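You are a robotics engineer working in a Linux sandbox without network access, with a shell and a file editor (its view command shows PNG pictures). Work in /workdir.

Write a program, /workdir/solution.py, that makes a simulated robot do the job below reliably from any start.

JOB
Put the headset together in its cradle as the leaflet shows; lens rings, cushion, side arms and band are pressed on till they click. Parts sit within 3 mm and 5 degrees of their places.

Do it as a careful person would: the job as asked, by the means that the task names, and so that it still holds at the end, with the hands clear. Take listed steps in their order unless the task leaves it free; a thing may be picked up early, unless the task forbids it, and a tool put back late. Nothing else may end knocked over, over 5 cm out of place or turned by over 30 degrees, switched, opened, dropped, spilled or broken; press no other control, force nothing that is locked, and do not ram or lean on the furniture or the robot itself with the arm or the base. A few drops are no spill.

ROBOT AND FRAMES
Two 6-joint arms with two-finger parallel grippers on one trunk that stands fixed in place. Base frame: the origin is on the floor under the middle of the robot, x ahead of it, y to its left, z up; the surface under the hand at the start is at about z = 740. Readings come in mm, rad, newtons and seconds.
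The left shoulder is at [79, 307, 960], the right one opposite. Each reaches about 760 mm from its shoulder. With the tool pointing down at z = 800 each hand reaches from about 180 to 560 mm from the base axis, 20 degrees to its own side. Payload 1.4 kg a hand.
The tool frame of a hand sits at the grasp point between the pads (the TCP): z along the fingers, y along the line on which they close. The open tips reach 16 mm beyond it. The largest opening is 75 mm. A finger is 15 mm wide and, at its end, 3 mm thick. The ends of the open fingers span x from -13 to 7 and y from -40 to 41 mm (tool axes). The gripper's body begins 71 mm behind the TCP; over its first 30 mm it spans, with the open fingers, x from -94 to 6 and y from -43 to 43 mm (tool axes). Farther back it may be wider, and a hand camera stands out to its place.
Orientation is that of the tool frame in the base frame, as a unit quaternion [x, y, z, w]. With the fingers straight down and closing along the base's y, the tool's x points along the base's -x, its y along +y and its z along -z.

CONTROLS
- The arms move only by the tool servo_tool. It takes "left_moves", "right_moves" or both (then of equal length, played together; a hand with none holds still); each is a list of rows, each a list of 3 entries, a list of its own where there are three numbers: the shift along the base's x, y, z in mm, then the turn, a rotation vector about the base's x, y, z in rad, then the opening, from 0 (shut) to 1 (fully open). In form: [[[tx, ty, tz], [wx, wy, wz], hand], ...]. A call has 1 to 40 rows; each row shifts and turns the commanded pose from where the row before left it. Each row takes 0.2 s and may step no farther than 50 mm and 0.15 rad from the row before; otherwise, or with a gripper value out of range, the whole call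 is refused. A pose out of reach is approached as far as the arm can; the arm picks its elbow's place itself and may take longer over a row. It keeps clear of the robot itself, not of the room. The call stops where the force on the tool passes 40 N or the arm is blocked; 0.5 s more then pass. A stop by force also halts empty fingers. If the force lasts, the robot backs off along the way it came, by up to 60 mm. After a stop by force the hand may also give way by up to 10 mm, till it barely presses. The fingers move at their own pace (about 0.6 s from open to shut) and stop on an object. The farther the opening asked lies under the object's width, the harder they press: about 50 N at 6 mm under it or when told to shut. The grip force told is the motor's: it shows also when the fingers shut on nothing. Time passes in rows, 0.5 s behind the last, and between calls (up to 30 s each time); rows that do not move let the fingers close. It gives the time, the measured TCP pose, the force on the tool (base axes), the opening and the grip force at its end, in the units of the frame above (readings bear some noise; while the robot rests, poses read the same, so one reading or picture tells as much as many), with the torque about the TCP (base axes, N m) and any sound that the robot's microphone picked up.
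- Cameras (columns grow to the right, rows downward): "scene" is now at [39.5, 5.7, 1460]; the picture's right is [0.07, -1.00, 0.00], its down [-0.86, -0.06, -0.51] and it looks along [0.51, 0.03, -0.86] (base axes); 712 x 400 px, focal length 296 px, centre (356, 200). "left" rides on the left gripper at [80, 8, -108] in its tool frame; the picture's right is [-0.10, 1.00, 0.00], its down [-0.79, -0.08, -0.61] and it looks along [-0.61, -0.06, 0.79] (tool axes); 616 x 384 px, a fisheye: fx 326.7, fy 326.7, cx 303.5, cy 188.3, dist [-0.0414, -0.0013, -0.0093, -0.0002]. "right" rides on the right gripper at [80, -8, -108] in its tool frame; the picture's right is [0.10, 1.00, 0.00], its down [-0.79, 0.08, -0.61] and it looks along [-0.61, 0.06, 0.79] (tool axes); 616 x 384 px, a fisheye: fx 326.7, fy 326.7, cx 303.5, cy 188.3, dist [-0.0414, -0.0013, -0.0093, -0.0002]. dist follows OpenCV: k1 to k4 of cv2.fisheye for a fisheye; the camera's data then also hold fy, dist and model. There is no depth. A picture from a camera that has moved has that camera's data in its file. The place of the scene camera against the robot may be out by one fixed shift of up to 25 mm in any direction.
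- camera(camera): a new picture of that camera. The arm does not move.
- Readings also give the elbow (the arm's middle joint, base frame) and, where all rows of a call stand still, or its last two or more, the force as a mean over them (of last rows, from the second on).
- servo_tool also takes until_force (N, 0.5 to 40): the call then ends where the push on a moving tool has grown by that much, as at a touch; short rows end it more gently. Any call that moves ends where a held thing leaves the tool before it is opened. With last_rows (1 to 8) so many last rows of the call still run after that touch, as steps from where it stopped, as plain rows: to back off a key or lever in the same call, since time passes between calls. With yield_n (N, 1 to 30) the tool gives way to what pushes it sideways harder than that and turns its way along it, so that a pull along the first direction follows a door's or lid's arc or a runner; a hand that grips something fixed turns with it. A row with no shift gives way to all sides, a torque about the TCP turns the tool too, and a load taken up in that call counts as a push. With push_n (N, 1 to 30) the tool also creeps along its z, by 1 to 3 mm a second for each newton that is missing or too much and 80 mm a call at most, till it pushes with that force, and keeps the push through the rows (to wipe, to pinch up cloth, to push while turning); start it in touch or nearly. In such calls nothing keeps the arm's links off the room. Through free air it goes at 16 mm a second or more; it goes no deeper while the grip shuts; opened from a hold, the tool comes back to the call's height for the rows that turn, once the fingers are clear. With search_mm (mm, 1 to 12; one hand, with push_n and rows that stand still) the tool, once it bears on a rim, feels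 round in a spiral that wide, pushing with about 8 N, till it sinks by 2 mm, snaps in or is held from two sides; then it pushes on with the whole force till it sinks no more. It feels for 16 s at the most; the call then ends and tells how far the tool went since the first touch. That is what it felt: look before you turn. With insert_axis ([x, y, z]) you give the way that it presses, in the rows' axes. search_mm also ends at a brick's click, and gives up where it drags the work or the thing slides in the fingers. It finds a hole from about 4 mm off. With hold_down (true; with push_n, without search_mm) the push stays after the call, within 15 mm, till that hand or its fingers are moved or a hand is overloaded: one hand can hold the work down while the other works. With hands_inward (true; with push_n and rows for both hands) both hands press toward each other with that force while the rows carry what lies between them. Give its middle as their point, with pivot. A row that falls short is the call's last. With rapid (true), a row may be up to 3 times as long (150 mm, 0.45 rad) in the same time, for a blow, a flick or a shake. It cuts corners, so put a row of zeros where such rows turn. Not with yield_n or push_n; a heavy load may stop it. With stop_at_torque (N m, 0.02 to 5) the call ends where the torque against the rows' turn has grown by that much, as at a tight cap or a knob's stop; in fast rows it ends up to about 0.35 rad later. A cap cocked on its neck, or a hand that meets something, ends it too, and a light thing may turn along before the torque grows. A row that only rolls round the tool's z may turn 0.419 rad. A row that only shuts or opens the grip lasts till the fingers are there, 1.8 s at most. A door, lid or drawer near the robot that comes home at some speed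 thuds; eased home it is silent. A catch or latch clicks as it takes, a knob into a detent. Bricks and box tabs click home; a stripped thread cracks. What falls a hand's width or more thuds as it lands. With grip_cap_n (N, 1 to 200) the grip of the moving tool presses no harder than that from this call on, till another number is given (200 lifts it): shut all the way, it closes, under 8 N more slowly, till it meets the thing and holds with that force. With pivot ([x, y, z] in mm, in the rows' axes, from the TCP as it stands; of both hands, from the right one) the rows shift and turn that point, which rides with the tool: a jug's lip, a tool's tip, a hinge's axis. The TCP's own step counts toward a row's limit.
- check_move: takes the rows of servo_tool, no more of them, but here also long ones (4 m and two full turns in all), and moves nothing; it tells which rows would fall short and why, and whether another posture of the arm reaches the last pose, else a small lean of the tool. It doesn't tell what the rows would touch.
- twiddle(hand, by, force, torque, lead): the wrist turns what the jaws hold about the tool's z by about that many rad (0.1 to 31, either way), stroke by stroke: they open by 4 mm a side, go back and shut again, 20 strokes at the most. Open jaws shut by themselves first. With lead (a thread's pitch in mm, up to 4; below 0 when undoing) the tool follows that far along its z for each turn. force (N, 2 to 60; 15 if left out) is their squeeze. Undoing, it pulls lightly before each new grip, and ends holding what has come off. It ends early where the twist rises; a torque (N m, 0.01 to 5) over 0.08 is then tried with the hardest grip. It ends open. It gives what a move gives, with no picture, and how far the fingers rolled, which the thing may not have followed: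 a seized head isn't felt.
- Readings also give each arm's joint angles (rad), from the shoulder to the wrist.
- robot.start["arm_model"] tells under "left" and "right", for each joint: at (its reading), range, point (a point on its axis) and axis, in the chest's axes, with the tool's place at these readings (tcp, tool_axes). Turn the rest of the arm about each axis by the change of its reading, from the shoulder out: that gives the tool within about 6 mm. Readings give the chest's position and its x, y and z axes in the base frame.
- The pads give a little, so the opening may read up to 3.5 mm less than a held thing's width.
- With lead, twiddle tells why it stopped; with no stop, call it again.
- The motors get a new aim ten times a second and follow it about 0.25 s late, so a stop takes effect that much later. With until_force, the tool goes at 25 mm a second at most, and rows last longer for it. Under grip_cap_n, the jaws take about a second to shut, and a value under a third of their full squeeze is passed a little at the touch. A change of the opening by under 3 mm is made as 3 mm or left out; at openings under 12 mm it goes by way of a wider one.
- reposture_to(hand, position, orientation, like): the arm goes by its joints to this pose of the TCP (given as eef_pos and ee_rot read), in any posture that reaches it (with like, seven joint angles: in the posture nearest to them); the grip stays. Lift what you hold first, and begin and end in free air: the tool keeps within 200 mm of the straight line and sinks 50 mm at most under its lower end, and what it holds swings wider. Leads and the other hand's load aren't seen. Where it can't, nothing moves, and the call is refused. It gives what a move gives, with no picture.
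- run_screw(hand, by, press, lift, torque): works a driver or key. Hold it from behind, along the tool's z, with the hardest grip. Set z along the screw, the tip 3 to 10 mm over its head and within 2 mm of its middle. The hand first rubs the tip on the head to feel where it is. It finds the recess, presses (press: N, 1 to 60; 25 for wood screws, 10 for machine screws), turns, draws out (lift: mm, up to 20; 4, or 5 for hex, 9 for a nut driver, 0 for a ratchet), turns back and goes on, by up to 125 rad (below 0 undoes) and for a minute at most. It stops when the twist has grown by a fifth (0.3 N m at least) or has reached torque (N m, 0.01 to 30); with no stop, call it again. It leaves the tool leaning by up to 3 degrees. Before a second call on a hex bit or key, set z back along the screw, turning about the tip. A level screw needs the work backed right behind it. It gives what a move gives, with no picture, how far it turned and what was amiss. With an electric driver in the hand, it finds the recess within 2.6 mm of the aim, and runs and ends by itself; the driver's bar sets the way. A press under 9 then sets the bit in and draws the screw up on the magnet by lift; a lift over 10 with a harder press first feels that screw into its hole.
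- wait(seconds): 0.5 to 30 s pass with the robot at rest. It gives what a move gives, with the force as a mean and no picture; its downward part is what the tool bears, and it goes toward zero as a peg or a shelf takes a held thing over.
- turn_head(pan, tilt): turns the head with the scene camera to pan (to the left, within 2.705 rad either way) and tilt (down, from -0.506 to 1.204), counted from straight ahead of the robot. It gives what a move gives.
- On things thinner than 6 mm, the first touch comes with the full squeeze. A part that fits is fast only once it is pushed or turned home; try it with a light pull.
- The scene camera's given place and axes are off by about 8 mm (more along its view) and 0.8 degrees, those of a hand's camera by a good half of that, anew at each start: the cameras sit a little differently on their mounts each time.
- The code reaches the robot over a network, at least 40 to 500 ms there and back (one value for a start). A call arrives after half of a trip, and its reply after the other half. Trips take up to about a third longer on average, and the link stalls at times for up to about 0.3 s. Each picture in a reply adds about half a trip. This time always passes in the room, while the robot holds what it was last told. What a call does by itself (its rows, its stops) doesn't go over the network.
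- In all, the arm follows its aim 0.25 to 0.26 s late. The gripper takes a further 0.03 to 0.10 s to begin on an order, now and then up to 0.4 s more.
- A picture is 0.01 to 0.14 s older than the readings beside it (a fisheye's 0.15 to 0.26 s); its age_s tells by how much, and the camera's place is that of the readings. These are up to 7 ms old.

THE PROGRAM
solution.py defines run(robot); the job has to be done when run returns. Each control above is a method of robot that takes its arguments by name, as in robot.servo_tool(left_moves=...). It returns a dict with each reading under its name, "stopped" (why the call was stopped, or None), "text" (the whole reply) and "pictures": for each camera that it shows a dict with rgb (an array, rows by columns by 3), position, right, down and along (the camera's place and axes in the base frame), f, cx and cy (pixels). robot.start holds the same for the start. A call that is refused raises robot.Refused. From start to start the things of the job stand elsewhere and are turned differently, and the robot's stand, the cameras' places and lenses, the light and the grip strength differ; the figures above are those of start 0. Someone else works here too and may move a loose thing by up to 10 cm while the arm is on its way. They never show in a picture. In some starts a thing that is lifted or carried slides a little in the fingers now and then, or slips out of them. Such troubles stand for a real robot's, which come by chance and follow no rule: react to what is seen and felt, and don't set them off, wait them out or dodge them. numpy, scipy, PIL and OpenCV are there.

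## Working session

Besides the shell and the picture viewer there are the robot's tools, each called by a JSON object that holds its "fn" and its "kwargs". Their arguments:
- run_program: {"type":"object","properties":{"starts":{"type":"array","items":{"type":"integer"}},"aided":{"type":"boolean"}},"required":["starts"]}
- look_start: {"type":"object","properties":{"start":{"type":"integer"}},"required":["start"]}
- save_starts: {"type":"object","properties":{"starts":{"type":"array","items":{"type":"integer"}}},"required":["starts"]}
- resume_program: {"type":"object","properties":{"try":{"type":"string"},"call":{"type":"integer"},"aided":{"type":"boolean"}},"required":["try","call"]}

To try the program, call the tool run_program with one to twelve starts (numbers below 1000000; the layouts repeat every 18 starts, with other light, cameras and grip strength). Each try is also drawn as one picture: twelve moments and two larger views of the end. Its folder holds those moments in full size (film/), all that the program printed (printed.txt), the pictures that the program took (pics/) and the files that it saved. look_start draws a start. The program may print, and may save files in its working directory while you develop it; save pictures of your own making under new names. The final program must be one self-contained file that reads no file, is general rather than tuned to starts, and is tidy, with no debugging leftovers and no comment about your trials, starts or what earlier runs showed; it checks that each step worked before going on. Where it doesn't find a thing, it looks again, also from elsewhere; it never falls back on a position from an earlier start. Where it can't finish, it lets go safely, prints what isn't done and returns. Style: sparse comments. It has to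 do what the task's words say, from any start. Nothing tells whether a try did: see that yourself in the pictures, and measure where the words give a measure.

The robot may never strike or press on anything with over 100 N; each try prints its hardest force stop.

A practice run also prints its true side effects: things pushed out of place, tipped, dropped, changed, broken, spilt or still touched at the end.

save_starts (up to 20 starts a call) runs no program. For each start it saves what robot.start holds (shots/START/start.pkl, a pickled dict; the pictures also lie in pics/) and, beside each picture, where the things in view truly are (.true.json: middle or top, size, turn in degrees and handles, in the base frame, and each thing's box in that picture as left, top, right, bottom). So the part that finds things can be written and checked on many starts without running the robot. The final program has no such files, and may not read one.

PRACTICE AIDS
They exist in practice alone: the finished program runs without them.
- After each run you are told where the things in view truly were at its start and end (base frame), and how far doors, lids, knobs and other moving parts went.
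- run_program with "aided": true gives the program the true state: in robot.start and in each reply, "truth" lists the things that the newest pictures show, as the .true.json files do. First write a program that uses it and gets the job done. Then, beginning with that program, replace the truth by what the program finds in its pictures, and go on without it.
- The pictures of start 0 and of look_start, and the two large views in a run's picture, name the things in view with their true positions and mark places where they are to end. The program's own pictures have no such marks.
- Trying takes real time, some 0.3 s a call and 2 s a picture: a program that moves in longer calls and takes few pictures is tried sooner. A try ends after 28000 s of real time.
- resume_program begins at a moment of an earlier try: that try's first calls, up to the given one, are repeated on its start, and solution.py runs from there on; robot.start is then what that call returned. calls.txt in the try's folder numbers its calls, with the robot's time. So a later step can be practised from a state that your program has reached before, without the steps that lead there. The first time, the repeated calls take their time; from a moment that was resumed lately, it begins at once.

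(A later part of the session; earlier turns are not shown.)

```bash
cd /workdir && sed -n 790,1250p dev/final.py
```

```text
def nearness(a, b):
    return np.exp(-0.5 * (((a[:, None] - b) / [0.9, 0.5, 0.6, 0.8, 0.8, 1.2]) ** 2).sum(-1))


def finger_points(width):
    z = np.array([15.5, 12, 8.5, 5, 1.5, -2, -6, -10, -15, -25, -37, -49, -60])
    back, inner, outer = (np.interp(z, FINGER[:, 0], FINGER[:, k]) for k in (1, 2, 3))
    front = np.full(len(z), 6.6)
    rows = [(front, inner), (front, outer), (back, inner), (back, inner + 2.8),
            ((front + back) / 2, (inner + outer) / 2 + 1.4)]
    one = np.vstack([np.c_[x, y + width / 2, z] for x, y in rows])
    return np.vstack([one, one * [1, -1, 1]])


# Spheres (x, y, z, radius) round the gripper's body, its camera and the wrist.
HAND = np.array([(x, y, -82, 17) for x in (-80, -56, -32, -8) for y in (-32, -11, 11, 32)] +
                [(-44, 0, -125, 45), (-44, 0, -165, 42), (15, 0, -120, 20), (50, 0, -120, 20), (88, 0, -119, 27)])


def ramp(a, b):
    rows = int(max(norm(gap(links(a)[-1], links(b)[-1])[:3]) / 25, np.abs(b - a).sum() / 0.12)) + 2
    return np.linspace(a, b, rows + 1)[1:]


class Arm:
    def __init__(self, robot, name):
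        self.robot, self.name, self.sign = robot, name, 1 if name == 'left' else -1
        axis = robot.start['arm_model'][name]['point'][0]
        self.shoulder = shift(np.add(robot.start['chest position'], [axis[0], axis[1], 0]))
        self.park = PARK * [self.sign, 1, 1, 1, 1, 1]
        self.tool = Body(None, np.eye(4))
        self.eye = Body(None, MOUNT[name], self.tool)
        self.offsets, self.sightings, self.held = np.zeros(9), [], None
        self.opening, self.width, self.sounds = OPEN, -9., []
        self.held_width, self.held_doubt = 0., None
        self.read(robot.start)
        self.command, self.sag = self.q, np.zeros(6)
        self.lens = Picture(robot.start['pictures'][name], self.eye)
        rays = self.lens.rays(np.stack(np.meshgrid(*map(np.arange, self.lens.size)), -1))
        depth = cast(self.eye.pose[:3, 3], rays.reshape(-1, 3), [self.tool])[0].reshape(rays.shape[:2])
        clear = np.isinf(depth) & (rays @ self.eye.pose[:3, 2] > 0.62)
        self.window = cv2.erode(clear.astype(np.uint8), np.ones((31, 31)), borderValue=0)

    def read(self, reply):
        self.reply = reply
        angles = np.delete(reply[self.name + '_joint angles'], 2) - [0, 0, 0, 0, np.pi / 2, 0]
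        self.q = angles * [-self.sign, 1, 1, 1, self.sign, self.sign]
        self.tool.pose = nudge(self.forward(self.q), self.bend(self.q))
        if abs(reply[self.name + '_width'] - self.width) > 0.2:
            self.width = reply[self.name + '_width']
            self.tool.mesh = Mesh(hand_solids(self.width, self.sign), 1.5)

    def holding(self):
        return self.held and self.width > 0.45 * self.held_width

    def forward(self, q):
        return shift(self.offsets[6:]) @ self.shoulder @ links(q + self.offsets[:6])[-1]

    def solve(self, T):
        return joints(inv(shift(self.offsets[6:]) @ self.shoulder) @ T) - self.offsets[:6]

    def aim(self, T):
        return self.solve(nudge(T, -self.bend(self.solve(T))))

    def sensitivity(self, Q):
        J = jacobian(Q + self.offsets[:6])
        return np.concatenate([J, np.broadcast_to(np.eye(6, 3), (len(Q), 6, 3))], -1).reshape(-1, 9)

    def bend(self, q):
        if not self.sightings:
            return np.zeros(6)
        near = nearness(q[None], np.array([s[0] for s in self.sightings]))[0]
        return BEND_DOUBT @ (near @ self.weights) + near[-1] ** 4 * PLAY_DOUBT @ self.weights[-1]

    def kernel(self, Q):
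        J = self.sensitivity(Q)
        return J @ OFFSET_DOUBT @ J.T + np.kron(nearness(Q, Q), BEND_DOUBT) + np.kron(np.eye(len(Q)), PLAY_DOUBT)

    def doubt(self):
        """Covariance of the tool's true pose where the arm now stands."""
        K = self.kernel(np.array([self.q] + [s[0] for s in self.sightings]))
        return K[:6, :6] - K[:6, 6:] @ self.gain @ K[6:, :6] if self.sightings else K

    def learn(self, weight, pull):
        """Takes in a sighting of the tool's true pose, as in Gaussian process regression."""
        self.sightings = self.sightings[-59:] + [(self.q, self.tool.pose, weight, pull)]
        Q, seen, weights, pulls = (np.array(x) for x in zip(*self.sightings))
        W = block_diag(*weights)
        for _ in range(2):
            J = self.sensitivity(Q)
            spreader = inv(W @ self.kernel(Q) + np.eye(len(W)))
            alpha = spreader @ (W @ (gap(self.forward(Q), seen).ravel() + J @ self.offsets) + pulls.ravel())
            self.offsets = OFFSET_DOUBT @ J.T @ alpha
        self.gain, self.weights = spreader @ W, alpha.reshape(-1, 6)
        self.read(self.reply)

    def grip_doubt(self, scale, mm=2.5, degrees=3):
        """Covariance, in the tool's axes, of where a slip between the pads may leave the held part."""
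        lever = np.eye(6)
        lever[:3, 3:] = np.cross(self.held.local[:3, 3], np.eye(3))
        return scale ** 2 * lever @ spread([mm, 1, mm], [2.3, degrees, 2]) @ lever.T

    def spheres(self, q, width):
        """Spheres round the fingers, then round the rest of the hand and the arm, for many postures."""
        frames = [shift(self.offsets[6:]) @ self.shoulder @ F for F in links(q + self.offsets[:6])]
        fingers = finger_points(width)
        shoulder, elbow, wrist = (frames[k][..., None, :3, 3] for k in (1, 2, 3))
        t = np.linspace(0, 1, 6)[:, None]
        centres = [apply(frames[-1], np.vstack([fingers, HAND[:, :3]])), elbow + t * (wrist - elbow),
                   shoulder + t[2:5] * (elbow - shoulder)]
        return np.concatenate(centres, -2), np.r_[np.zeros(len(fingers)), HAND[:, 3], np.full(9, 45)]

    def send(self, commands, **options):
        """Commands these joint angles, one set to a row; tells whether the arm could follow them."""
        way = np.vstack([self.command, commands])
        steps = gap(links(way[:-1])[-1], links(way[1:])[-1])
        splits = np.maximum(norm(steps[:, :3]) / 47, norm(steps[:, 3:]) / 0.14).astype(int) + 1
        commands = np.vstack([np.linspace(a, b, n + 1)[1:] for a, b, n in zip(way, way[1:], splits)])
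        for i in range(0, len(commands), 40):
            T = links(np.vstack([self.command, commands[i:i + 40]]))[-1]
            rows = [[e[:3].tolist(), e[3:].tolist(), self.opening / OPEN] for e in gap(T[:-1], T[1:])]
            self.read(self.robot.servo_tool(**{self.name + '_moves': rows}, **options))
            self.sounds += re.findall('snap|pop', str(self.reply.get('heard')))
            short = self.reply['stopped'] or 'out of reach' in self.reply['text']
            self.command = self.q if short else commands[i:i + 40][-1]
            if self.held and not self.holding():
                raise Trouble(f'the {self.held.kind.name} slipped out of the fingers')
            if short:
                return False
        return True

    def push(self, command, rocking=0., then=None):
        """Eases to a command, rocks the wrist about it, which frees a part that binds, and eases on to another."""
        t = np.arange(1, 13 * (rocking > 0))[:, None] * np.pi / 6
        rows = [ramp(self.command, command),
                command + rocking * (np.sin(2 * t) * [0, 0, 0, 1, 0, 0] + np.sin(t) * [0, 0, 0, 0, 0.8, 0])]
        return self.send(np.vstack(rows if then is None else rows + [ramp(command, then), then, then]))

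    def play(self, path):
        """Runs the arm through these postures in free air, leading each joint by its friction."""
        path, start = np.array(path), self.q
        way, lead = np.diff(np.vstack([start, path]), axis=0), []
        for k in range(len(path)):
            moving = np.abs(way[max(k - 2, 0):k + 1].sum(0)) > 0.002
            lead.append(np.where(moving, DRAG * np.sign(way[max(k - 2, 0):k + 1].sum(0)), lead[-1] if lead else 0))
        fade = np.maximum(1 - np.arange(1, len(path) + 1) / min(len(path), 4), 0)[:, None]
        done = self.send(path + self.sag + lead + fade * (self.command - start - self.sag))
        if done:
            self.sag = self.sag + 0.4 * (lead[-1] != 0) * np.clip(path[-1] - self.q, -0.05, 0.05)
        return done

    def rezero(self):
        """In free air the command is within friction of the posture, wherever an earlier stop has left it."""
        self.command = self.q + np.clip(self.command - self.sag - self.q, -1.5 * DRAG, 1.5 * DRAG)
        self.sag = np.zeros(6)

    def line(self, T, step=8.):
        e = gap(self.tool.pose, T)
        n = int(max(norm(e[:3]) / step, norm(e[3:]) / 0.06)) + 1
        return self.play([self.aim(nudge(self.tool.pose, e * t)) for t in np.arange(1, n + 1) / n])

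    def settle(self, T, points, tolerance, slack=1.5, tries=5):
        """Works against the joints' friction till these points of the tool are where pose T puts them."""
        for k in range(tries + 1):
            miss = apply(T, points) - apply(self.tool.pose, points)
            low = miss[:, 2].mean()
            if norm(miss[:, :2]).max() < tolerance and np.abs(miss[:, 2]).max() < slack:
                return True
            if k == tries or not self.line(shift(0, 0, -low * (abs(low) < slack / 2)) @ T):
                return False

    def leaning(self, T, force, point):
        """The command at which the tool, held up at pose T, presses with this force on a point."""
        q = self.aim(T)
        wrench = np.r_[force, np.cross(point - T[:3, 3], force)]
        return q + self.sag + wrench @ jacobian(q + self.offsets[:6]) / STIFFNESS

    def lift(self, height):
        """Raises the held part. One that binds in its guides is rocked out under a light, straight pull, or left."""
        start, sag = self.tool.pose, self.sag
        self.line(shift(0, 0, height) @ start, 5)
        for pull in (2, 2, 2.5, 3, 3.5, 4):
            risen = self.tool.pose[2, 3] - start[2, 3]
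            if risen > height - 11:
                return True
            self.sag = sag
            self.push(self.leaning(shift(0, 0, max(risen, 0) + 8) @ start, pull * UP, self.held.pose[:3, 3]), 0.025)
        self.push(self.aim(start) + sag)
        return False

    def grip(self, opening, rows=1, **options):
        self.opening = float(np.clip(opening, 0, OPEN))
        return self.send(np.tile(self.command, (rows, 1)), **options)


def room(q):
    """How far postures are from the nearest joint limit, in rad."""
    return np.minimum(q - LOW - [0, 0, 0.3, 0, 0, 0], HIGH - q).min(-1)


def strain(q):
    """A cost for postures near the limits, a stretched arm above all."""
    return 0.15 / (np.maximum(room(q), 0) + 0.1) + 0.5 / np.maximum(q[..., 2] - KINK, 0.1) ** 2


def box_distance(points, T, size):
    d = np.abs(apply(inv(T), points)) - (size[0] - size[3], size[1] - size[3], size[2])
    side = norm(np.maximum(d[..., :2], 0)) + np.minimum(np.maximum(d[..., 0], d[..., 1]), 0) - size[3]
    return np.hypot(np.maximum(side, 0), np.maximum(d[..., 2], 0)) + np.minimum(np.maximum(side, d[..., 2]), 0)


BENCH = box(150, 430, 0, 905)


class Obstacles:
    """The table, the robot's bench, things, and the other arm in some postures. The fingers may touch one thing."""

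    def __init__(self, things, other=None, postures=None, touch=None):
        self.boxes = [(b.pose @ T, size, b is touch) for b in things for T, size in b.kind.boxes] + [(*BENCH, False)]
        self.balls = np.zeros((0, 4))
        if other:
            centres, radii = other.spheres(np.atleast_2d(other.q if postures is None else postures), other.width)
            keep = (radii > 0) | (np.arange(len(radii)) % 3 == 0)
            self.balls = np.vstack([np.c_[c[keep], np.maximum(radii[keep], 5)] for c in centres])

    def distance(self, points, radii=0., fingers=0, pad=0., floor=True):
        """The least distance of each set of spheres, of which the first few are fingers; exact up to 60 mm."""
        radii = np.broadcast_to(radii, points.shape[1])
        least = np.minimum((points[..., 2] - radii).min(1) - TABLE * floor, 60)
        low, high = (points - radii[:, None]).min(1), (points + radii[:, None]).max(1)

        def near(middle, extent):
            return np.flatnonzero(norm(np.maximum(np.maximum(low - middle, middle - high) - extent, 0)) < least)

        for T, size, touched in self.boxes:
            i, k = near(T[:3, 3], np.abs(T[:3, :3]) @ size[:3]), fingers * touched
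            least[i] = np.minimum(least[i], (box_distance(points[i, k:], T, size) - radii[k:]).min(1, initial=60))
        for ball in self.balls:
            i = near(ball[:3], ball[3] + pad)
            least[i] = np.minimum(least[i], (norm(points[i] - ball[:3]) - radii).min(1) - ball[3] - pad)
        return least

    def clearance(self, arm, q, width, load=None):
        centres, radii = arm.spheres(q, width)
        least = self.distance(centres, radii, (radii == 0).sum(), 50)
        own = norm(centres[:, :-9] - arm.shoulder[:3, 3]) - radii[:-9] - 70
        if load is not None:
            least = np.minimum(least, self.distance(apply(arm.forward(q), load), pad=15))
        return np.minimum(least, own.min(1))


def route(arm, goal, obstacles, margin):
    """Postures, one to a row, that lead to the goal clear of the obstacles, slowly where they are near."""
    load = arm.held and apply(arm.held.local, arm.held.mesh.P[::len(arm.held.mesh.P) // 120 + 1])
    width = max(arm.width, arm.opening)
    ends = obstacles.clearance(arm, np.array([arm.q, goal]), width, load)

    def within(p, q):
        return np.clip(p, np.minimum(q, LOW + 0.1), np.maximum(q, HIGH - 0.1))

    def lifted(q, a):
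        return within(q + a * np.array([0, -1, 0.25, 0.75, 0, 0]), q)

    def dense(corners, step):
        Q = np.vstack([np.linspace(a, b, 40) for a, b in zip(corners, corners[1:])])
        e = gap(*(lambda T: (T[:-1], T[1:]))(links(Q)[-1]))
        s = np.r_[0, np.cumsum(np.maximum(norm(e[:, :3]), 280 * norm(e[:, 3:])) + 1e-9)]
        t = np.linspace(0, s[-1], int(s[-1] / step) + 2)
        return np.stack([np.interp(t, s, x) for x in Q.T], -1), t

    def exits(q):
        T = links(q)[-1]
        return [q] + [within(joints(E), q) for E in (T @ shift(0, 0, -70), shift(0, 0, 70) @ T)]

    def escape(q):
        """Small steps out of a tight place, each to where there is most room."""
        way = [q]
        for _ in range(12):
            steps = within(way[-1] + 0.06 * unit(rng.normal(size=(100, 6))) * [0.6, 0.6, 0.6, 1, 1, 1], q)
            clear = obstacles.clearance(arm, steps, width, load)
            way.append(steps[clear.argmax()])
            if clear.max() > 55:
                break
        return way

    def ways():
        lifts = (0, 0.08, 0.16, 0.3, 0.5)
        yield from sorted(([arm.q, c, lifted(c, a), lifted(d, b), d, goal]
                           for a, b, c, d in product(lifts, lifts, exits(arm.q), exits(goal))),
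                          key=lambda way: np.abs(np.diff(way, axis=0)).sum())
        out, back = escape(arm.q), escape(goal)[::-1]
        for k in range(200):
            via = lifted((out[-1] + back[0]) / 2, rng.uniform(0, 0.7)) + rng.normal(size=6) * (0.05 + k / 400)
            a, b = rng.choice(lifts, 2)
            yield out + [lifted(out[-1], a), np.clip(via, LOW + 0.4, HIGH - 0.1), lifted(back[0], b)] + back

    rng = np.random.default_rng(0)
    for way in ways():
        Q, s = dense(way, 12)
        clear = obstacles.clearance(arm, Q, width, load)
        if (clear >= np.minimum(margin, np.minimum(ends[0] + 0.15 * s, ends[1] + 0.15 * (s[-1] - s)) - 1)).all():
            pace = np.minimum(np.clip(0.7 * clear, 7, 36), 10 + 0.5 * np.minimum(s, s[-1] - s))
            time = np.r_[0, np.cumsum(np.diff(s) / np.minimum(pace[1:], pace[:-1]))]
            rows = np.linspace(0, time[-1], int(time[-1]) + 2)[1:]
            return np.stack([np.interp(rows, time, x) for x in Q.T], -1)


# ---------------------------------------------------------------- grasps and views

DOWN, TIP = turn('y', np.pi), np.array([[0, 0, 12.]])


def low_grasp(x, y, heading, tilt, z=2.5):
    """Fingers on either side of a low wall, leaning along it, their tips just above its foot."""
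    z += 3.5 * np.cos(tilt) + max(5.1 * np.sin(tilt), -7.1 * np.sin(tilt))
    return shift(x, y, z) @ turn('z', heading) @ turn('y', -tilt) @ DOWN @ shift(-1.5, 0, -12)


def ring_grasps():
    upright = [(low_grasp(0, 0, 0, t * DEG), 46.8, (t / 30) ** 2 + 5 * (t < -10)) for t in range(-40, 46, 5)]
    return upright + [(RING.flip @ grasp, width, cost) for grasp, width, cost in upright]


def rim_grasps(width, low, high, aside):
    """Grasps beside the nose, which is nearest to the middle, and, at a cost, on the other walls."""
    wall = grow(RIM, -3.55)
    sites = [(*(wall[i] + wall[i + 1]) / 2, np.arctan2(*(wall[i + 1] - wall[i])[::-1]), 0, 45) for i in (28, 30)]
    sites += [(x, 41.45, 0, aside + abs(x) / 20, 60) for x in (-25, 0, 25)]
    sites += [(38 * s, -41.45, 0, 2 * aside, 45) for s in (-1, 1)]
    sites += [(70.3 * s, 34.3 * t, -s * t * np.pi / 4, 2 * aside + 2, 40) for s in (-1, 1) for t in (-1, 1)]
    return [(low_grasp(x, y, heading + flip, t * DEG, min(low + (t - 24) ** 2 / 50, high)), width, cost + (t / 30) ** 2)
            for x, y, heading, cost, steepest in sites for flip in (0, np.pi) for t in range(10, steepest + 1, 5)]


def grasps_round(site, depth, width, cost):
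    return [(site @ turn('y', -t * DEG) @ DOWN @ shift(1, 0, -depth), width, cost + (t / 70) ** 2)
            for t in np.arange(-135, 136, 7.5)]


def side_arm_grasps():
    site, lie = shift(0, 0, 82), inv(SIDE_ARM.lies[0])
    lying = [(lie @ low_grasp(x, 0, heading, t * DEG, 2), width, cost + (t / 70) ** 2)
             for x, width, cost in ((20, 24.1, 2), (0, 24.1, 3), (-20, 24.1, 5), (50, 14.1, 8), (-50, 18, 8))
             for heading in (0, np.pi) for t in np.arange(-37.5, 61, 7.5)]
    return grasps_round(site @ turn('z', np.pi / 2), 5, 8.8, 0) + grasps_round(site, 5, 24.1, 0.5) + lying


def band_grasps():
    across = [shift(0, 0, 89) @ turn('x', a) for a in (np.pi / 2, -np.pi / 2)]
    return grasps_round(shift(0, 0, 97), 5, 42.6, 0) + [g for site in across for g in grasps_round(site, 3, 39, 5)]


def band_end_grasps():
    sites = [shift(x, 0, 15) @ turn('x', np.pi) @ turn('z', np.pi / 2) for x in (-94.4, 94.4)]
    return [g for site in sites for g in grasps_round(site, 11, 13.2, 10)]


class Handling:
    """How a part is taken and put on. Makeshift grasps serve to move it, but not to press it home."""

    def __init__(self, grasps, skews, gape, engage, hover, guides, weight=0., makeshifts=()):
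        self.grasps, self.widths, self.costs = (np.array(x) for x in zip(*grasps, *makeshifts))
        self.makeshift = np.arange(len(self.grasps)) >= len(grasps)
        self.skews, self.weight = np.radians(skews), weight
        self.gape, self.engage, self.hover, self.guides = gape, engage, hover, np.array(guides, float)


PINS = [(-PIN, 0, 0), (PIN, 0, 0)]
HANDLING = {
    RING: Handling(ring_grasps(), [0], 14, 8.5, 30, [(0, 0, 0)]),
    SPACER: Handling(rim_grasps(7.1, 2.5, 2.5, 0.3), [0, -8, 8], 16, 20.7, 38, PINS),
    CUSHION: Handling(rim_grasps(9.3, 5, 12, 4), [0, -8, 8], 14, 8, 26, PINS),
    SIDE_ARM: Handling(side_arm_grasps(), [0, -15, 15, -28, 28], 14, 23.9, 73, [(0, -9, 0), (0, 9, 0)]),
    BAND: Handling(band_grasps(), [0, -7, 7, -14, 14], 18, 28, 47, [(-94.4, 0, 0), (94.4, 0, 0)],
                   weight=1.2, makeshifts=band_end_grasps())}
CUSHION_ENDS = np.array([low_grasp(x, 4, heading, t * DEG, 13)
                         for x in (-77, 77) for heading in (-np.pi / 2, np.pi / 2) for t in range(0, 61, 5)])

# Places on the visor's wall that a finger may push, with x pointing inward.
WALLS = [shift(x, y, 44) @ turn('z', a * DEG) for x, y, a in
         [(-102, 0, 0), (102, 0, 180), (-45, -46, 90), (45, -46, 90), (-45, 46, 270), (45, 46, 270)]]


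def withdrawn(kind, T, tool):
    """The pose just clear of a part at pose T, for a tool that grasps it."""
    if kind in (SIDE_ARM, BAND):
        return tool @ shift(0, 0, -55)
    side = -np.sign((T[..., :3, 2] * tool[..., :3, 2]).sum(-1, keepdims=True))
    return shift((22 + kind.mesh.V[:, 2].max()) * side * T[..., :3, 2]) @ tool


def ease(arm, tools):
    """A quick cost for many tool poses, from the arm's reach and the table alone."""
    cost = np.full(tools.shape[:-2], np.inf)
    ok = (tools[..., 2, :3] @ HAND[:, :3].T + tools[..., 2, 3:] - HAND[:, 3]).min(-1) > TABLE + 6
    q = arm.solve(tools[ok])
    cost[ok] = np.where(room(q) > 0.15, strain(q), np.inf)
    return cost


def rate_tools(arm, kind, T, tools, widths, obstacles, gape, rise):
    """The cost of each tool pose on a part at pose T, with the way in and the lift; infinite where it can't be done."""
    back = withdrawn(kind, T, tools)
    Q = arm.solve(np.stack([tools, 0.7 * tools + 0.3 * back, back, shift(0, 0, rise) @ tools]))
    cost = np.where(room(Q).min(0) > 0.05, strain(Q).max(0), np.inf)
    for width in np.unique(widths):
        ok = np.isfinite(cost) & (widths == width)
        if ok.any():
            centres, radii = arm.spheres(Q[:, ok].reshape(-1, 6), width + gape)
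            tips = np.r_[finger_points(0)[:, 2] > -8, np.zeros((radii > 0).sum(), bool)]
            tight, wide = (obstacles.distance(centres[:, k], radii[k], (radii[k] == 0).sum()).reshape(4, -1).min(0)
                           for k in (tips, ~tips))
            squeeze = 2 / np.maximum(tight, 1) + 12 / np.maximum(wide, 1) + 20 * (wide < 6)
            cost[ok] += np.where(np.minimum(tight, wide) > 1, squeeze, np.inf)
    return cost


def rate(arm, kind, T, obstacles, gape, rise, skews=(0,)):
    """The cost of each grasp on a part at pose T, the tool's pose for it, and by how much that is askew."""
    handling = HANDLING[kind]
    tools = T @ kind.alike[:, None] @ handling.grasps
    tools = np.concatenate([tools @ turn('x', skew) for skew in skews])
    skews = np.repeat(skews, kind.turns)
    cost = rate_tools(arm, kind, T, tools, handling.widths, obstacles, gape, rise) + 15 * np.abs(skews[:, None])
    best = cost.argmin(0), np.arange(len(handling.grasps))
    return cost[best], tools[best], skews[best[0]]


def viewpoints(arm, points, obstacles, blockers, distances, merit):
    """Postures from which the hand camera sees these points, best first; merit rates the direction of the view."""
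    ranges = np.arange(-180, 180, 15) * DEG, np.arange(20, 71, 10) * DEG, distances, np.arange(-90, 91, 22.5) * DEG
    az, el, distance, roll, pitch = (x.ravel() for x in np.meshgrid(*ranges, [0.3, 0.1]))
    ahead = np.c_[np.cos(el) * np.cos(az), np.cos(el) * np.sin(az), -np.sin(el)]
    eyes = shift(points.mean(0) - distance[:, None] * ahead) @ turn('z', az) @ turn('y', np.pi / 2 + el) @ \
        turn('z', roll + np.pi / 2) @ turn('x', -pitch)
    Q = arm.solve(eyes @ inv(arm.eye.local))
    framed = arm.window[arm.lens.pixel(arm.lens.project(apply(arm.eye.pose @ inv(eyes), points)))].mean(1)
    cost = 0.4 * strain(Q) + distance / 100 + 0.1 * np.abs(Q - arm.q).sum(1) - merit(ahead) - 5 * framed - 2 * pitch
    i = np.flatnonzero((room(Q) > 0.1) & (framed > 0.5))
    i = i[np.argsort(cost[i])[:2500]]
    clear = obstacles.clearance(arm, Q[i], OPEN)
    i, clear = i[clear > 22], clear[clear > 22]
    t = np.linspace(0.12, 0.95, 14)[:, None, None, None]
    sight = points + t * (eyes[i, None, :3, 3] - points)
    free = blockers.distance(np.moveaxis(sight, 0, 2).reshape(-1, len(t), 3)).reshape(len(i), len(points)) > 2
    chosen = []
    for k in i[np.argsort(cost[i] + 15 / clear - 4 * free.mean(1))]:
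        if (norm(eyes[chosen, :3, 3] - eyes[k, :3, 3]) > 55).all():
            chosen.append(k)
    return Q[chosen]


# ---------------------------------------------------------------- the table and what is on it

EVERYWHERE = [(x, y) for x in np.arange(220, 900, 64) for y in np.arange(-704, 750, 64)]
FEET = level(oblong(100, 45), 16.5)
HEAD_VIEWS = [(0, 1), (0.4, 0.9), (-0.4, 0.9)]
PATCHES = [(560, -250), (540, 300), (380, -200), (380, 200), (500, -480), (500, 520)]
```

```bash
cd /workdir && sed -n 1250,1680p dev/final.py
```

```text
def around(body, radius):
    steps = np.arange(-4, 5) * 56.
    return [body.middle[:2] + (x, y) for x in steps for y in steps if np.hypot(x, y) <= radius]


def overlap(a, b):
    points = apply(a.pose, a.mesh.P[::5])
    return np.mean(np.min([box_distance(points, b.pose @ T, size) for T, size in b.kind.boxes], 0) < 1) > 0.25


def nearest_lie(T, kind):
    lies = [lie @ A for lie in kind.lies for A in kind.alike]
    return max(lies, key=lambda lie: T[2, :3] @ lie[2, :3])


def flat(T, kind):
    """The nearest pose in which a thing of this kind rests on the table."""
    lie = nearest_lie(T, kind)
    A = T @ inv(lie)
    return shift(*A[:2, 3], TABLE) @ turn('z', np.arctan2(A[1, 0], A[0, 0])) @ lie


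def tumbled(body):
    """Whether a thing leans on another or lies on it."""
    rest = flat(body.pose, body.kind)
    raised = abs(body.middle[2] - apply(rest, body.mesh.middle)[2]) > 4
    return raised or body.pose[2, :3] @ rest[2, :3] < np.cos(5 * DEG)


def resting(body, mm=6, degrees=3):
    """Covariance of the pose of a thing on the table; the band may stand with one end on its rest."""
    if body.kind is BAND and body.pose[2, 2] > 0.99:
        return spread([mm, mm, 3], [0.5, 2, degrees], body.pose)
    if body.kind is BAND or body.kind in HANDLING and tumbled(body):
        return spread([mm, mm, 2], degrees)
    return spread([mm, mm, 0.2], [0.1, 0.1, degrees])


def find(picture, kind, spots, scene, doubt, lie=np.eye(4)):
    """The pose at which a thing of this kind best explains the picture, or None."""
    best, origin = (1. if kind is RING else 1.25, None), picture.eye.pose[:3, 3]

    def possible(body):
        sight = apply(body.pose, body.mesh.P[::len(body.mesh.P) // 20]) - origin
        hidden = cast(origin, unit(sight), scene)[0] < norm(sight)
        return hidden.mean() < 0.7 and not any(b.kind and overlap(body, b) for b in scene)

    bodies = [(merit, Body(kind, T)) for merit, T in scan(picture, kind, lie, spots) if merit > 0.5]
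    for merit, body in [x for x in bodies if possible(x[1])][:3]:
        start = body.pose
        for shaken in (False, True):
            if shaken:
                body.pose = start
                jiggle([Outline(picture, body, scene + [body])], body, doubt, start)
            fit = Fit({body: doubt})
            for reaches in ((7, 5, 3), (2, 2)):
                outline = Outline(picture, body, scene + [body])
                fit.refine([outline], reaches)
            share, count = support([outline])
            if count > 10 and merit + share > best[0]:
                best = merit + share, body.pose
    return best[1]


def find_fallen(views, kind, known, middle, reach):
    """The pose, at any tilt, at which a thing best explains several pictures, and the share of its edges found."""
    pictures, options = [view.picture for view in views], []
    hands = {p.eye.parent: p.eye.parent.pose for p in pictures}
    for merit, T in seek(views, kind, middle, reach):
        for body in [Body(kind, T), Body(kind, T @ kind.flip)]:
            if kind in (RING, SPACER) and body.pose[2, 2] < 0:
                continue
            doubt = {body: spread(4, 4), **{hand: spread(1.5, 0.3) for hand in hands}}
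            fit = align(pictures, [body], known + [body], doubt, [(body, spread(5, 5), pictures, [body])])
            share, count = fit.support([body])
            options.append((merit + share, body.pose, share * (count > 20)))
            for hand, pose in hands.items():
                hand.pose = pose
    return max(options, key=lambda option: option[0])[1:]


class Bench:
    """What the robot knows of the things on the table, and how it looks at them and moves among them."""

    def __init__(self, robot):
        self.robot = robot
        self.arms = [Arm(robot, 'left'), Arm(robot, 'right')]
        self.things, self.seats, self.cradle, self.visor = [], {}, None, None
        self.unseen = [FULL_CRADLE, LEAFLET, SPACER, CUSHION, BAND, FULL_BLOCK, REST, RING, RING]
        self.head_error, self.fallen, self.ever_fallen = np.eye(4), None, set()

    def other(self, arm):
        return self.arms[arm is self.arms[0]]

    def nearest(self, body):
        return min(self.arms, key=lambda arm: norm(body.middle - arm.shoulder[:3, 3]))

    def anchors(self):
        return [b for b in self.things if self.cradle in b.chain()]

    def scene(self, *without):
        return [b for b in self.things if not any(x in without for x in b.chain())] + [a.tool for a in self.arms]

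    def obstacles(self, arm):
        return Obstacles([b for b in self.things if b is not arm.held], self.other(arm))

    def go(self, arm, goal, margin=28):
        path = route(arm, goal, self.obstacles(arm), margin)
        if path is None:
            return False
        arm.rezero()
        if not arm.play(path):
            raise Trouble(f'the {arm.name} arm was stopped on its way')
        return True

    def travel(self, arm, goal):
        if not (self.go(arm, goal) or self.go(arm, goal, 14)):
            raise Trouble(f'no free way for the {arm.name} arm')

    def park(self, arm):
        if np.abs(arm.q - arm.park).max() > 0.15:
            self.travel(arm, arm.park)

    def picture(self, arm):
        return Picture(self.robot.camera(camera=arm.name)['pictures'][arm.name], arm.eye)

    def head_pictures(self):
        for pan, tilt in HEAD_VIEWS:
            for arm in self.arms:
                self.park(arm)
            self.robot.turn_head(pan=pan, tilt=tilt)
            data = self.robot.camera(camera='scene')['pictures']['scene']
            given = pose(data['position'], Rotation.from_matrix(np.c_[data['right'], data['down'], data['along']]))
            yield Picture(data, Body(None, self.head_error, Body(None, given)))

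    def hand_pictures(self):
        for x, y in PATCHES:
            arm = self.arms[y < 0]
            self.park(self.other(arm))
            if self.view(arm, level(oblong(110, 130), TABLE, (x, y)), (340, 400), lambda ahead: -8 * ahead[:, 2]):
                yield self.picture(arm)

    def pictures_round(self, points, distances):
        for heading in (0, 1.7, -1.7):
            wish = np.array([0.6 * np.cos(heading), 0.6 * np.sin(heading), -0.8])
            for arm in sorted(self.arms, key=lambda arm: norm(points.mean(0) - 300 * wish - arm.shoulder[:3, 3])):
                self.park(self.other(arm))
                if self.view(arm, points, distances, lambda ahead: 12 * ahead @ wish, self.fallen):
                    picture = self.picture(arm)
                    self.study([picture], [arm])
                    yield picture
                    break

    def discover(self, picture):
        """Adds the things not seen so far that show in this picture."""
        found = []
        for kind in list(self.unseen):
            T = find(picture, kind, EVERYWHERE, self.scene(), spread([4, 4, 8], [0.7, 0.7, 4]))
            if T is not None:
                self.unseen.remove(kind)
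                body = Body({FULL_BLOCK: BLOCK, FULL_CRADLE: CRADLE}.get(kind, kind), T)
                found.append(body)
                self.things.append(body)
                if kind is FULL_CRADLE:
                    self.cradle, self.visor = body, Body(VISOR, np.eye(4), body)
                    self.things.append(self.visor)
                if kind is FULL_BLOCK:
                    self.things += [Body(SIDE_ARM, slot, body) for slot in SLOTS]
        for body in found:
            body.pose = flat(body.pose, body.kind)
        return found

    def survey(self):
        for picture in self.head_pictures():
            doubt = {b: resting(b, 15, 5) for b in self.discover(picture)}
            align([picture], self.things, self.scene(), {picture.eye: spread(14, 0.8), **doubt})
            self.head_error = picture.eye.local
            if not self.unseen:
                break
        if not self.cradle:
            raise Trouble('the cradle was not found')
        for arm in self.arms:
            self.calibrate(arm)
        for picture in self.hand_pictures() if self.unseen else ():
            self.discover(picture)
            if not self.unseen:
                break

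    def doubts(self, arms, targets, loaded=None):
        doubt = {arm.tool: arm.doubt() + (arm is loaded) * spread(3, 0.8) for arm in arms}
        for b in targets:
            if b is self.cradle:
                continue
            if b is self.visor:
                doubt[b] = spread([0.5, 0.5, 0.1], [0.05, 0.05, 0.3])
            elif b in self.seats:
                b.local, doubt[b] = self.seats[b], spread(0.25, 0.2)
            elif b.parent is None:
                doubt[b] = resting(b)
            elif b.parent and b.parent.kind:
                doubt[b] = spread(0.4, [1.3, 2.8, 1.5] if b.kind is SIDE_ARM else [0.8, 0.8, 1.5], b.pose)
        for arm in arms:
            if arm.held:
                doubt[arm.held] = turned(arm.held_doubt + arm.grip_doubt(0.12), arm.tool.pose)
        return doubt

    def study(self, pictures, arms, sought=None, loaded=None):
        """Fits the hands and the things near them to the hands' pictures, and learns how the arms are off."""
        targets = [b for b in self.things if b.kind is not LEAFLET and
                   min(norm(b.middle - p.eye.pose[:3, 3]) for p in pictures) < 480]
        doubt = {**self.doubts(arms, targets, loaded), **(sought or {})}
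        hunts = [(arm.tool, 3 * doubt[arm.tool], [p], self.anchors()) for arm, p in zip(arms, pictures)]
        hunts += [(b, 2 * doubt[b], pictures, [x for x in targets if b in x.chain()]) for b in sought or ()]
        holders = [arm for arm in arms if arm.held]
        for arm in holders:
            hunts += [(arm.held, turned(slid, arm.tool.pose), pictures, [arm.held])
                      for slid in (arm.grip_doubt(1), arm.grip_doubt(1, 6, 10))]
            hunts += [(arm.tool, 3 * doubt[arm.tool], [p], [arm.held]) for p in pictures if p.eye is not arm.eye]
        fit = align(pictures, targets, self.scene(), doubt, hunts)
        for arm in holders:
            arm.held_doubt = turned(fit.doubt(arm.held), inv(arm.tool.pose))
        for arm, lesson in [(arm, fit.lesson(arm.tool)) for arm in arms if arm is not loaded]:
            arm.learn(*lesson)
        return fit

    def examine(self, part, arm, picture):
        """Studies a picture with an eye on a loose part, and on the block that it may stand in."""
        bodies = [b for b in part.chain()[::-1] if b not in (self.cradle, self.visor)]
        return self.study([picture], [arm], self.doubts([], bodies))

    def view(self, arm, points, distances=(220, 270), merit=lambda ahead: 0., without=None):
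        arm.opening = OPEN
        blockers = Obstacles([b for b in self.things if b is not without], self.other(arm))
        postures = viewpoints(arm, points, self.obstacles(arm), blockers, distances, merit)
        return any(self.go(arm, q) for q in postures[:4])

    def calibrate(self, arm):
        """Finds how the camera sits on the hand, from the fingers, and how the arm is off, from the visor."""
        arm.opening = 40.
        self.travel(arm, arm.solve(shift(340, 330 * arm.sign, 960) @ turn('y', -0.15) @ DOWN))
        picture, doubt = self.picture(arm), spread([3, 3, 5], 0.2, arm.eye.pose)

        def fingers():
            outline = Outline(picture, arm.tool, [arm.tool])
            return [outline.only(outline.open & (outline.points[:, 2] > -55) & (outline.points[:, 0] > -55))]

        fit = Fit({arm.eye: doubt})
        jiggle(fingers(), arm.eye, doubt, arm.eye.pose)
        for reaches in ((6, 4), (3, 2, 2)):
            fit.refine(fingers(), reaches)
        corners = apply(self.visor.pose, level(oblong(100, 50), 40))
        base = unit((self.visor.middle - arm.shoulder[:3, 3]) * [1, 1, 0])
        for swing, steep, distance in ((0, 0.9, 300), (0.6, 0.6, 240), (-0.6, 0.6, 240)):
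            wish = apply(turn('z', swing), base * np.cos(steep)) - UP * np.sin(steep)
            if not self.view(arm, corners, [distance], lambda ahead: 15 * ahead @ wish):
                continue
            picture = self.picture(arm)
            if not arm.sightings:
                T = find(picture, FULL_CRADLE, around(self.visor, 85), [arm.tool], spread([8, 8, 12], [3, 3, 4]))
                if T is None:
                    continue
                arm.tool.pose = self.visor.pose @ inv(T) @ arm.tool.pose
            self.study([picture], [arm])
        self.park(arm)

    def visor_raised(self):
        return (apply(self.visor.local, FEET) - FEET)[:, 2].max() > 3.5

    def visor_sits(self):
        """Whether the visor is seen to lie in its cradle. If it has ridden up on a stop, finds how it lies there."""
        visor, cradle = self.visor, self.cradle
        arm = min((arm for arm in self.arms if not arm.held), key=lambda arm: norm(visor.middle - arm.tool.pose[:3, 3]))
        if not self.other(arm).held:
            self.park(self.other(arm))
        riders, doubt = [b for b in self.things if visor in b.chain()], spread([4, 4, 3], [1.5, 2.5, 1.5], cradle.pose)
        for swing in (0, 0.7, -0.7):
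            wish = (cradle.pose @ turn('z', swing))[:3, :3] @ [0, 0.8, -0.6]
            if not self.view(arm, apply(cradle.pose, FEET), (260, 310), lambda ahead: 8 * ahead @ wish):
                continue
            picture, last = self.picture(arm), visor.local
            for body, wide, things in ((arm.tool, 3 * arm.doubt(), [cradle]), (visor, doubt, riders)):
                align([picture], things, self.scene(), {body: wide}, [(body, wide, [picture], things)])
            fit = self.study([picture], [arm], {visor: doubt})
            if min(fit.support([cradle])[0], fit.support(riders)[0]) < 0.55:
                visor.local = last
            elif self.visor_raised():
                break
            else:
                visor.pose = flat(visor.pose, VISOR)
                return True
        return False

    def refind(self, picture, part, spots):
        """Looks for a part, or the block that it stands in, and moves it to where it shows."""
        if part.parent is self.visor:
            part.ride(None)
        body = part.parent or part
        kind = body.kind
        if body is not part:
            riders = [moved(s, b.local) for b in self.things if b.parent is body for s in b.kind.solids]
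            kind = Kind(kind.name, kind.solids + riders, [], kind.tone, 1)
        T = find(picture, kind, spots, self.scene(body), spread([3, 3, 4], [1.5, 1.5, 4]), nearest_lie(body.pose, kind))
        if T is not None:
            if kind is RING and T[:3, 2] @ body.pose[:3, 2] < 0:
                T = T @ kind.flip
            body.pose = flat(T, kind)
        return T is not None

    def inspect(self, part, arm, distances=(220, 270), radius=130):
        self.park(self.other(arm))
        if not self.view(arm, apply(part.pose, part.mesh.P[::len(part.mesh.P) // 12]), distances, without=part):
            return False
        picture = self.picture(arm)
        if part.parent is not self.visor and not self.refind(picture, part, around(part, radius)):
            return False
        return self.examine(part, arm, picture).support([part])[0] > 0.55

    def locate(self, part, arm):
        """Finds a part exactly: as it lay, or else at any tilt, near where it was and then all over the table."""
        if part is not self.fallen and (self.inspect(part, arm) or self.inspect(part, arm, (300, 350), 230)):
            return
        part.ride(None)
        self.ever_fallen.add(part)
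        self.fallen, last, known = part, part.pose, [b for b in self.things if b is not part]
        middle = part.middle[:2]
        for pictures, reach in ((self.pictures_round(level(oblong(90, 90), TABLE + 30, middle), (330, 400)), 260),
                                (chain(self.head_pictures(), self.hand_pictures()), 1500)):
            views = [Residue(picture.keep(), known) for picture in pictures]
            if views:
                part.pose = seek(views, part.kind, middle, reach)[0][1]
                pictures = self.pictures_round(apply(part.pose, part.mesh.P[::len(part.mesh.P) // 12]), (220, 270))
                views = [Residue(picture.keep(), known) for picture in pictures]
            if views:
                part.pose, share = find_fallen(views, part.kind, known, part.middle[:2], 90)
                if share > 0.55:
                    part.pose = part.pose if tumbled(part) else flat(part.pose, part.kind)
                    return
            part.pose = last
        raise Trouble(f'the {part.kind.name} was not found')


# ---------------------------------------------------------------- putting a part on

class Fitting:
    """Puts the held part on its seat while the other hand's camera watches."""

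    def __init__(self, bench, plan):
        self.bench, self.arm, self.helper, self.part = bench, plan.arm, bench.other(plan.arm), plan.part
        self.handling, self.base, self.final = HANDLING[self.part.kind], plan.base, plan.final
        self.seat = min(plan.place @ self.part.kind.alike,
                        key=lambda T: norm(gap(self.base.pose @ T @ inv(self.part.local), plan.aim)[3:]))
        self.engage = 18 if self.base.kind is BLOCK else self.handling.engage
        self.clicks = plan.final and self.part.kind is not SPACER
        self.watchers, self.lookouts = [self.arm], []

    def goal(self, height=0.):
        return shift(0, 0, height) @ self.base.pose @ self.seat

    def above(self, height):
        return self.goal(height) @ inv(self.part.local)

    def miss(self):
        """How far the part's guides are beside their places, and how high the highest is."""
        off = apply(self.part.pose, self.handling.guides) - apply(self.goal(), self.handling.guides)
        return norm(off[:, :2]).max(), off[:, 2].max()

    def look(self, loaded=False):
        """How well new pictures fix the part's pose: 0 not at all, 1 fairly, 2 surely."""
        pictures = [self.bench.picture(arm) for arm in self.watchers]
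        fit = self.bench.study(pictures, self.watchers, loaded=self.arm if loaded else None)
        shares = [fit.support([self.part], [p]) for p in pictures]
        blur = fit.blur(self.part, self.handling.guides, self.base)
        pooled, sharp = fit.support([self.part])[0], blur < (3 if self.part.kind is BAND else 1.6)
        if pooled > 0.6 and sharp and all(share > 0.4 or count < 25 for share, count in shares):
            return 2
        return int(pooled > 0.5 and blur < 4)

    def plan_lookouts(self):
        """Postures for the watching hand, those first whose pictures would tell most."""
        bench, arm, helper, part, handling = self.bench, self.arm, self.helper, self.part, self.handling
        tools = self.above(handling.hover), self.above(0), withdrawn(part.kind, self.goal(), self.above(0))
        postures, heights = [arm.aim(T) for T in tools], (self.engage - 25, self.engage, handling.hover + 15)
        marks = np.vstack([apply(self.goal(h), handling.guides) for h in heights] + [self.base.middle + 25 * UP])
        Q = viewpoints(helper, marks, Obstacles(bench.things, arm, postures),
                       Obstacles([b for b in bench.things if b is not part], arm, postures[:2]),
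                       (200, 250, 300, 360), lambda ahead: 0.)[:36]
        anchors = [b for b in bench.things if self.base.chain()[-1] in b.chain()]
        scene, poses = bench.scene(), (arm.tool.pose, helper.tool.pose)
        doubt = bench.doubts(bench.arms, anchors)
        doubt.update({helper.tool: spread(3, 0.6), part: turned(arm.grip_doubt(1), arm.tool.pose)})
        helper.tool.mesh = Mesh(hand_solids(OPEN, helper.sign), 5)
        cost = 0.05 * np.arange(len(Q))
        for height in (handling.hover, self.engage + 4):
            arm.tool.pose, fit = self.above(height), Fit(doubt)
            own = fit.foresee([Outline(arm.lens, b, scene) for b in anchors + [part]])
            for k, q in enumerate(Q):
                helper.tool.pose = helper.forward(q)
                fit.evidence = own + fit.foresee([Outline(helper.lens, b, scene) for b in anchors + [part]])
                cost[k] += 8 * np.log(fit.blur(part, handling.guides, self.base)) + 0.3 * strain(q)
        arm.tool.pose, helper.tool.pose = poses
        helper.width = -9.
        return list(Q[np.argsort(cost)])

    def watch(self, away=0.):
        """Takes the watching hand to its next posture, if possible one so far from where it is."""
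        helper = self.helper
        helper.opening = OPEN
        self.lookouts.sort(key=lambda q: norm(gap(helper.tool.pose, helper.forward(q))[:3]) < away)
        while self.lookouts:
            if self.bench.go(helper, self.lookouts.pop(0)):
                self.watchers = [self.arm, helper]
                break

    def sight(self):
        """Finds how the part sits in the fingers, and levels it if it has turned in them."""
        part = self.part
        for attempt in range(5):
            if self.look() < (1 if attempt else 2):
                self.watch()
                continue
            obstacles = Obstacles([b for b in self.bench.things if b is not part])
            if norm(gap(self.goal(), part.pose)[3:]) < 8 * DEG:
                return
            tools, widths = self.above(0)[None, None], np.r_[self.arm.width]
            if rate_tools(self.arm, part.kind, self.goal(), tools, widths, obstacles, 8, 20) > 25:
                raise Trouble(f'the {part.kind.name} has turned too far in the fingers')
            self.arm.line(self.above(self.handling.hover), 5)
        raise Trouble(f'the {part.kind.name} could not be made out in the hand')

    def leaning(self, height, force, aside=0.):
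```

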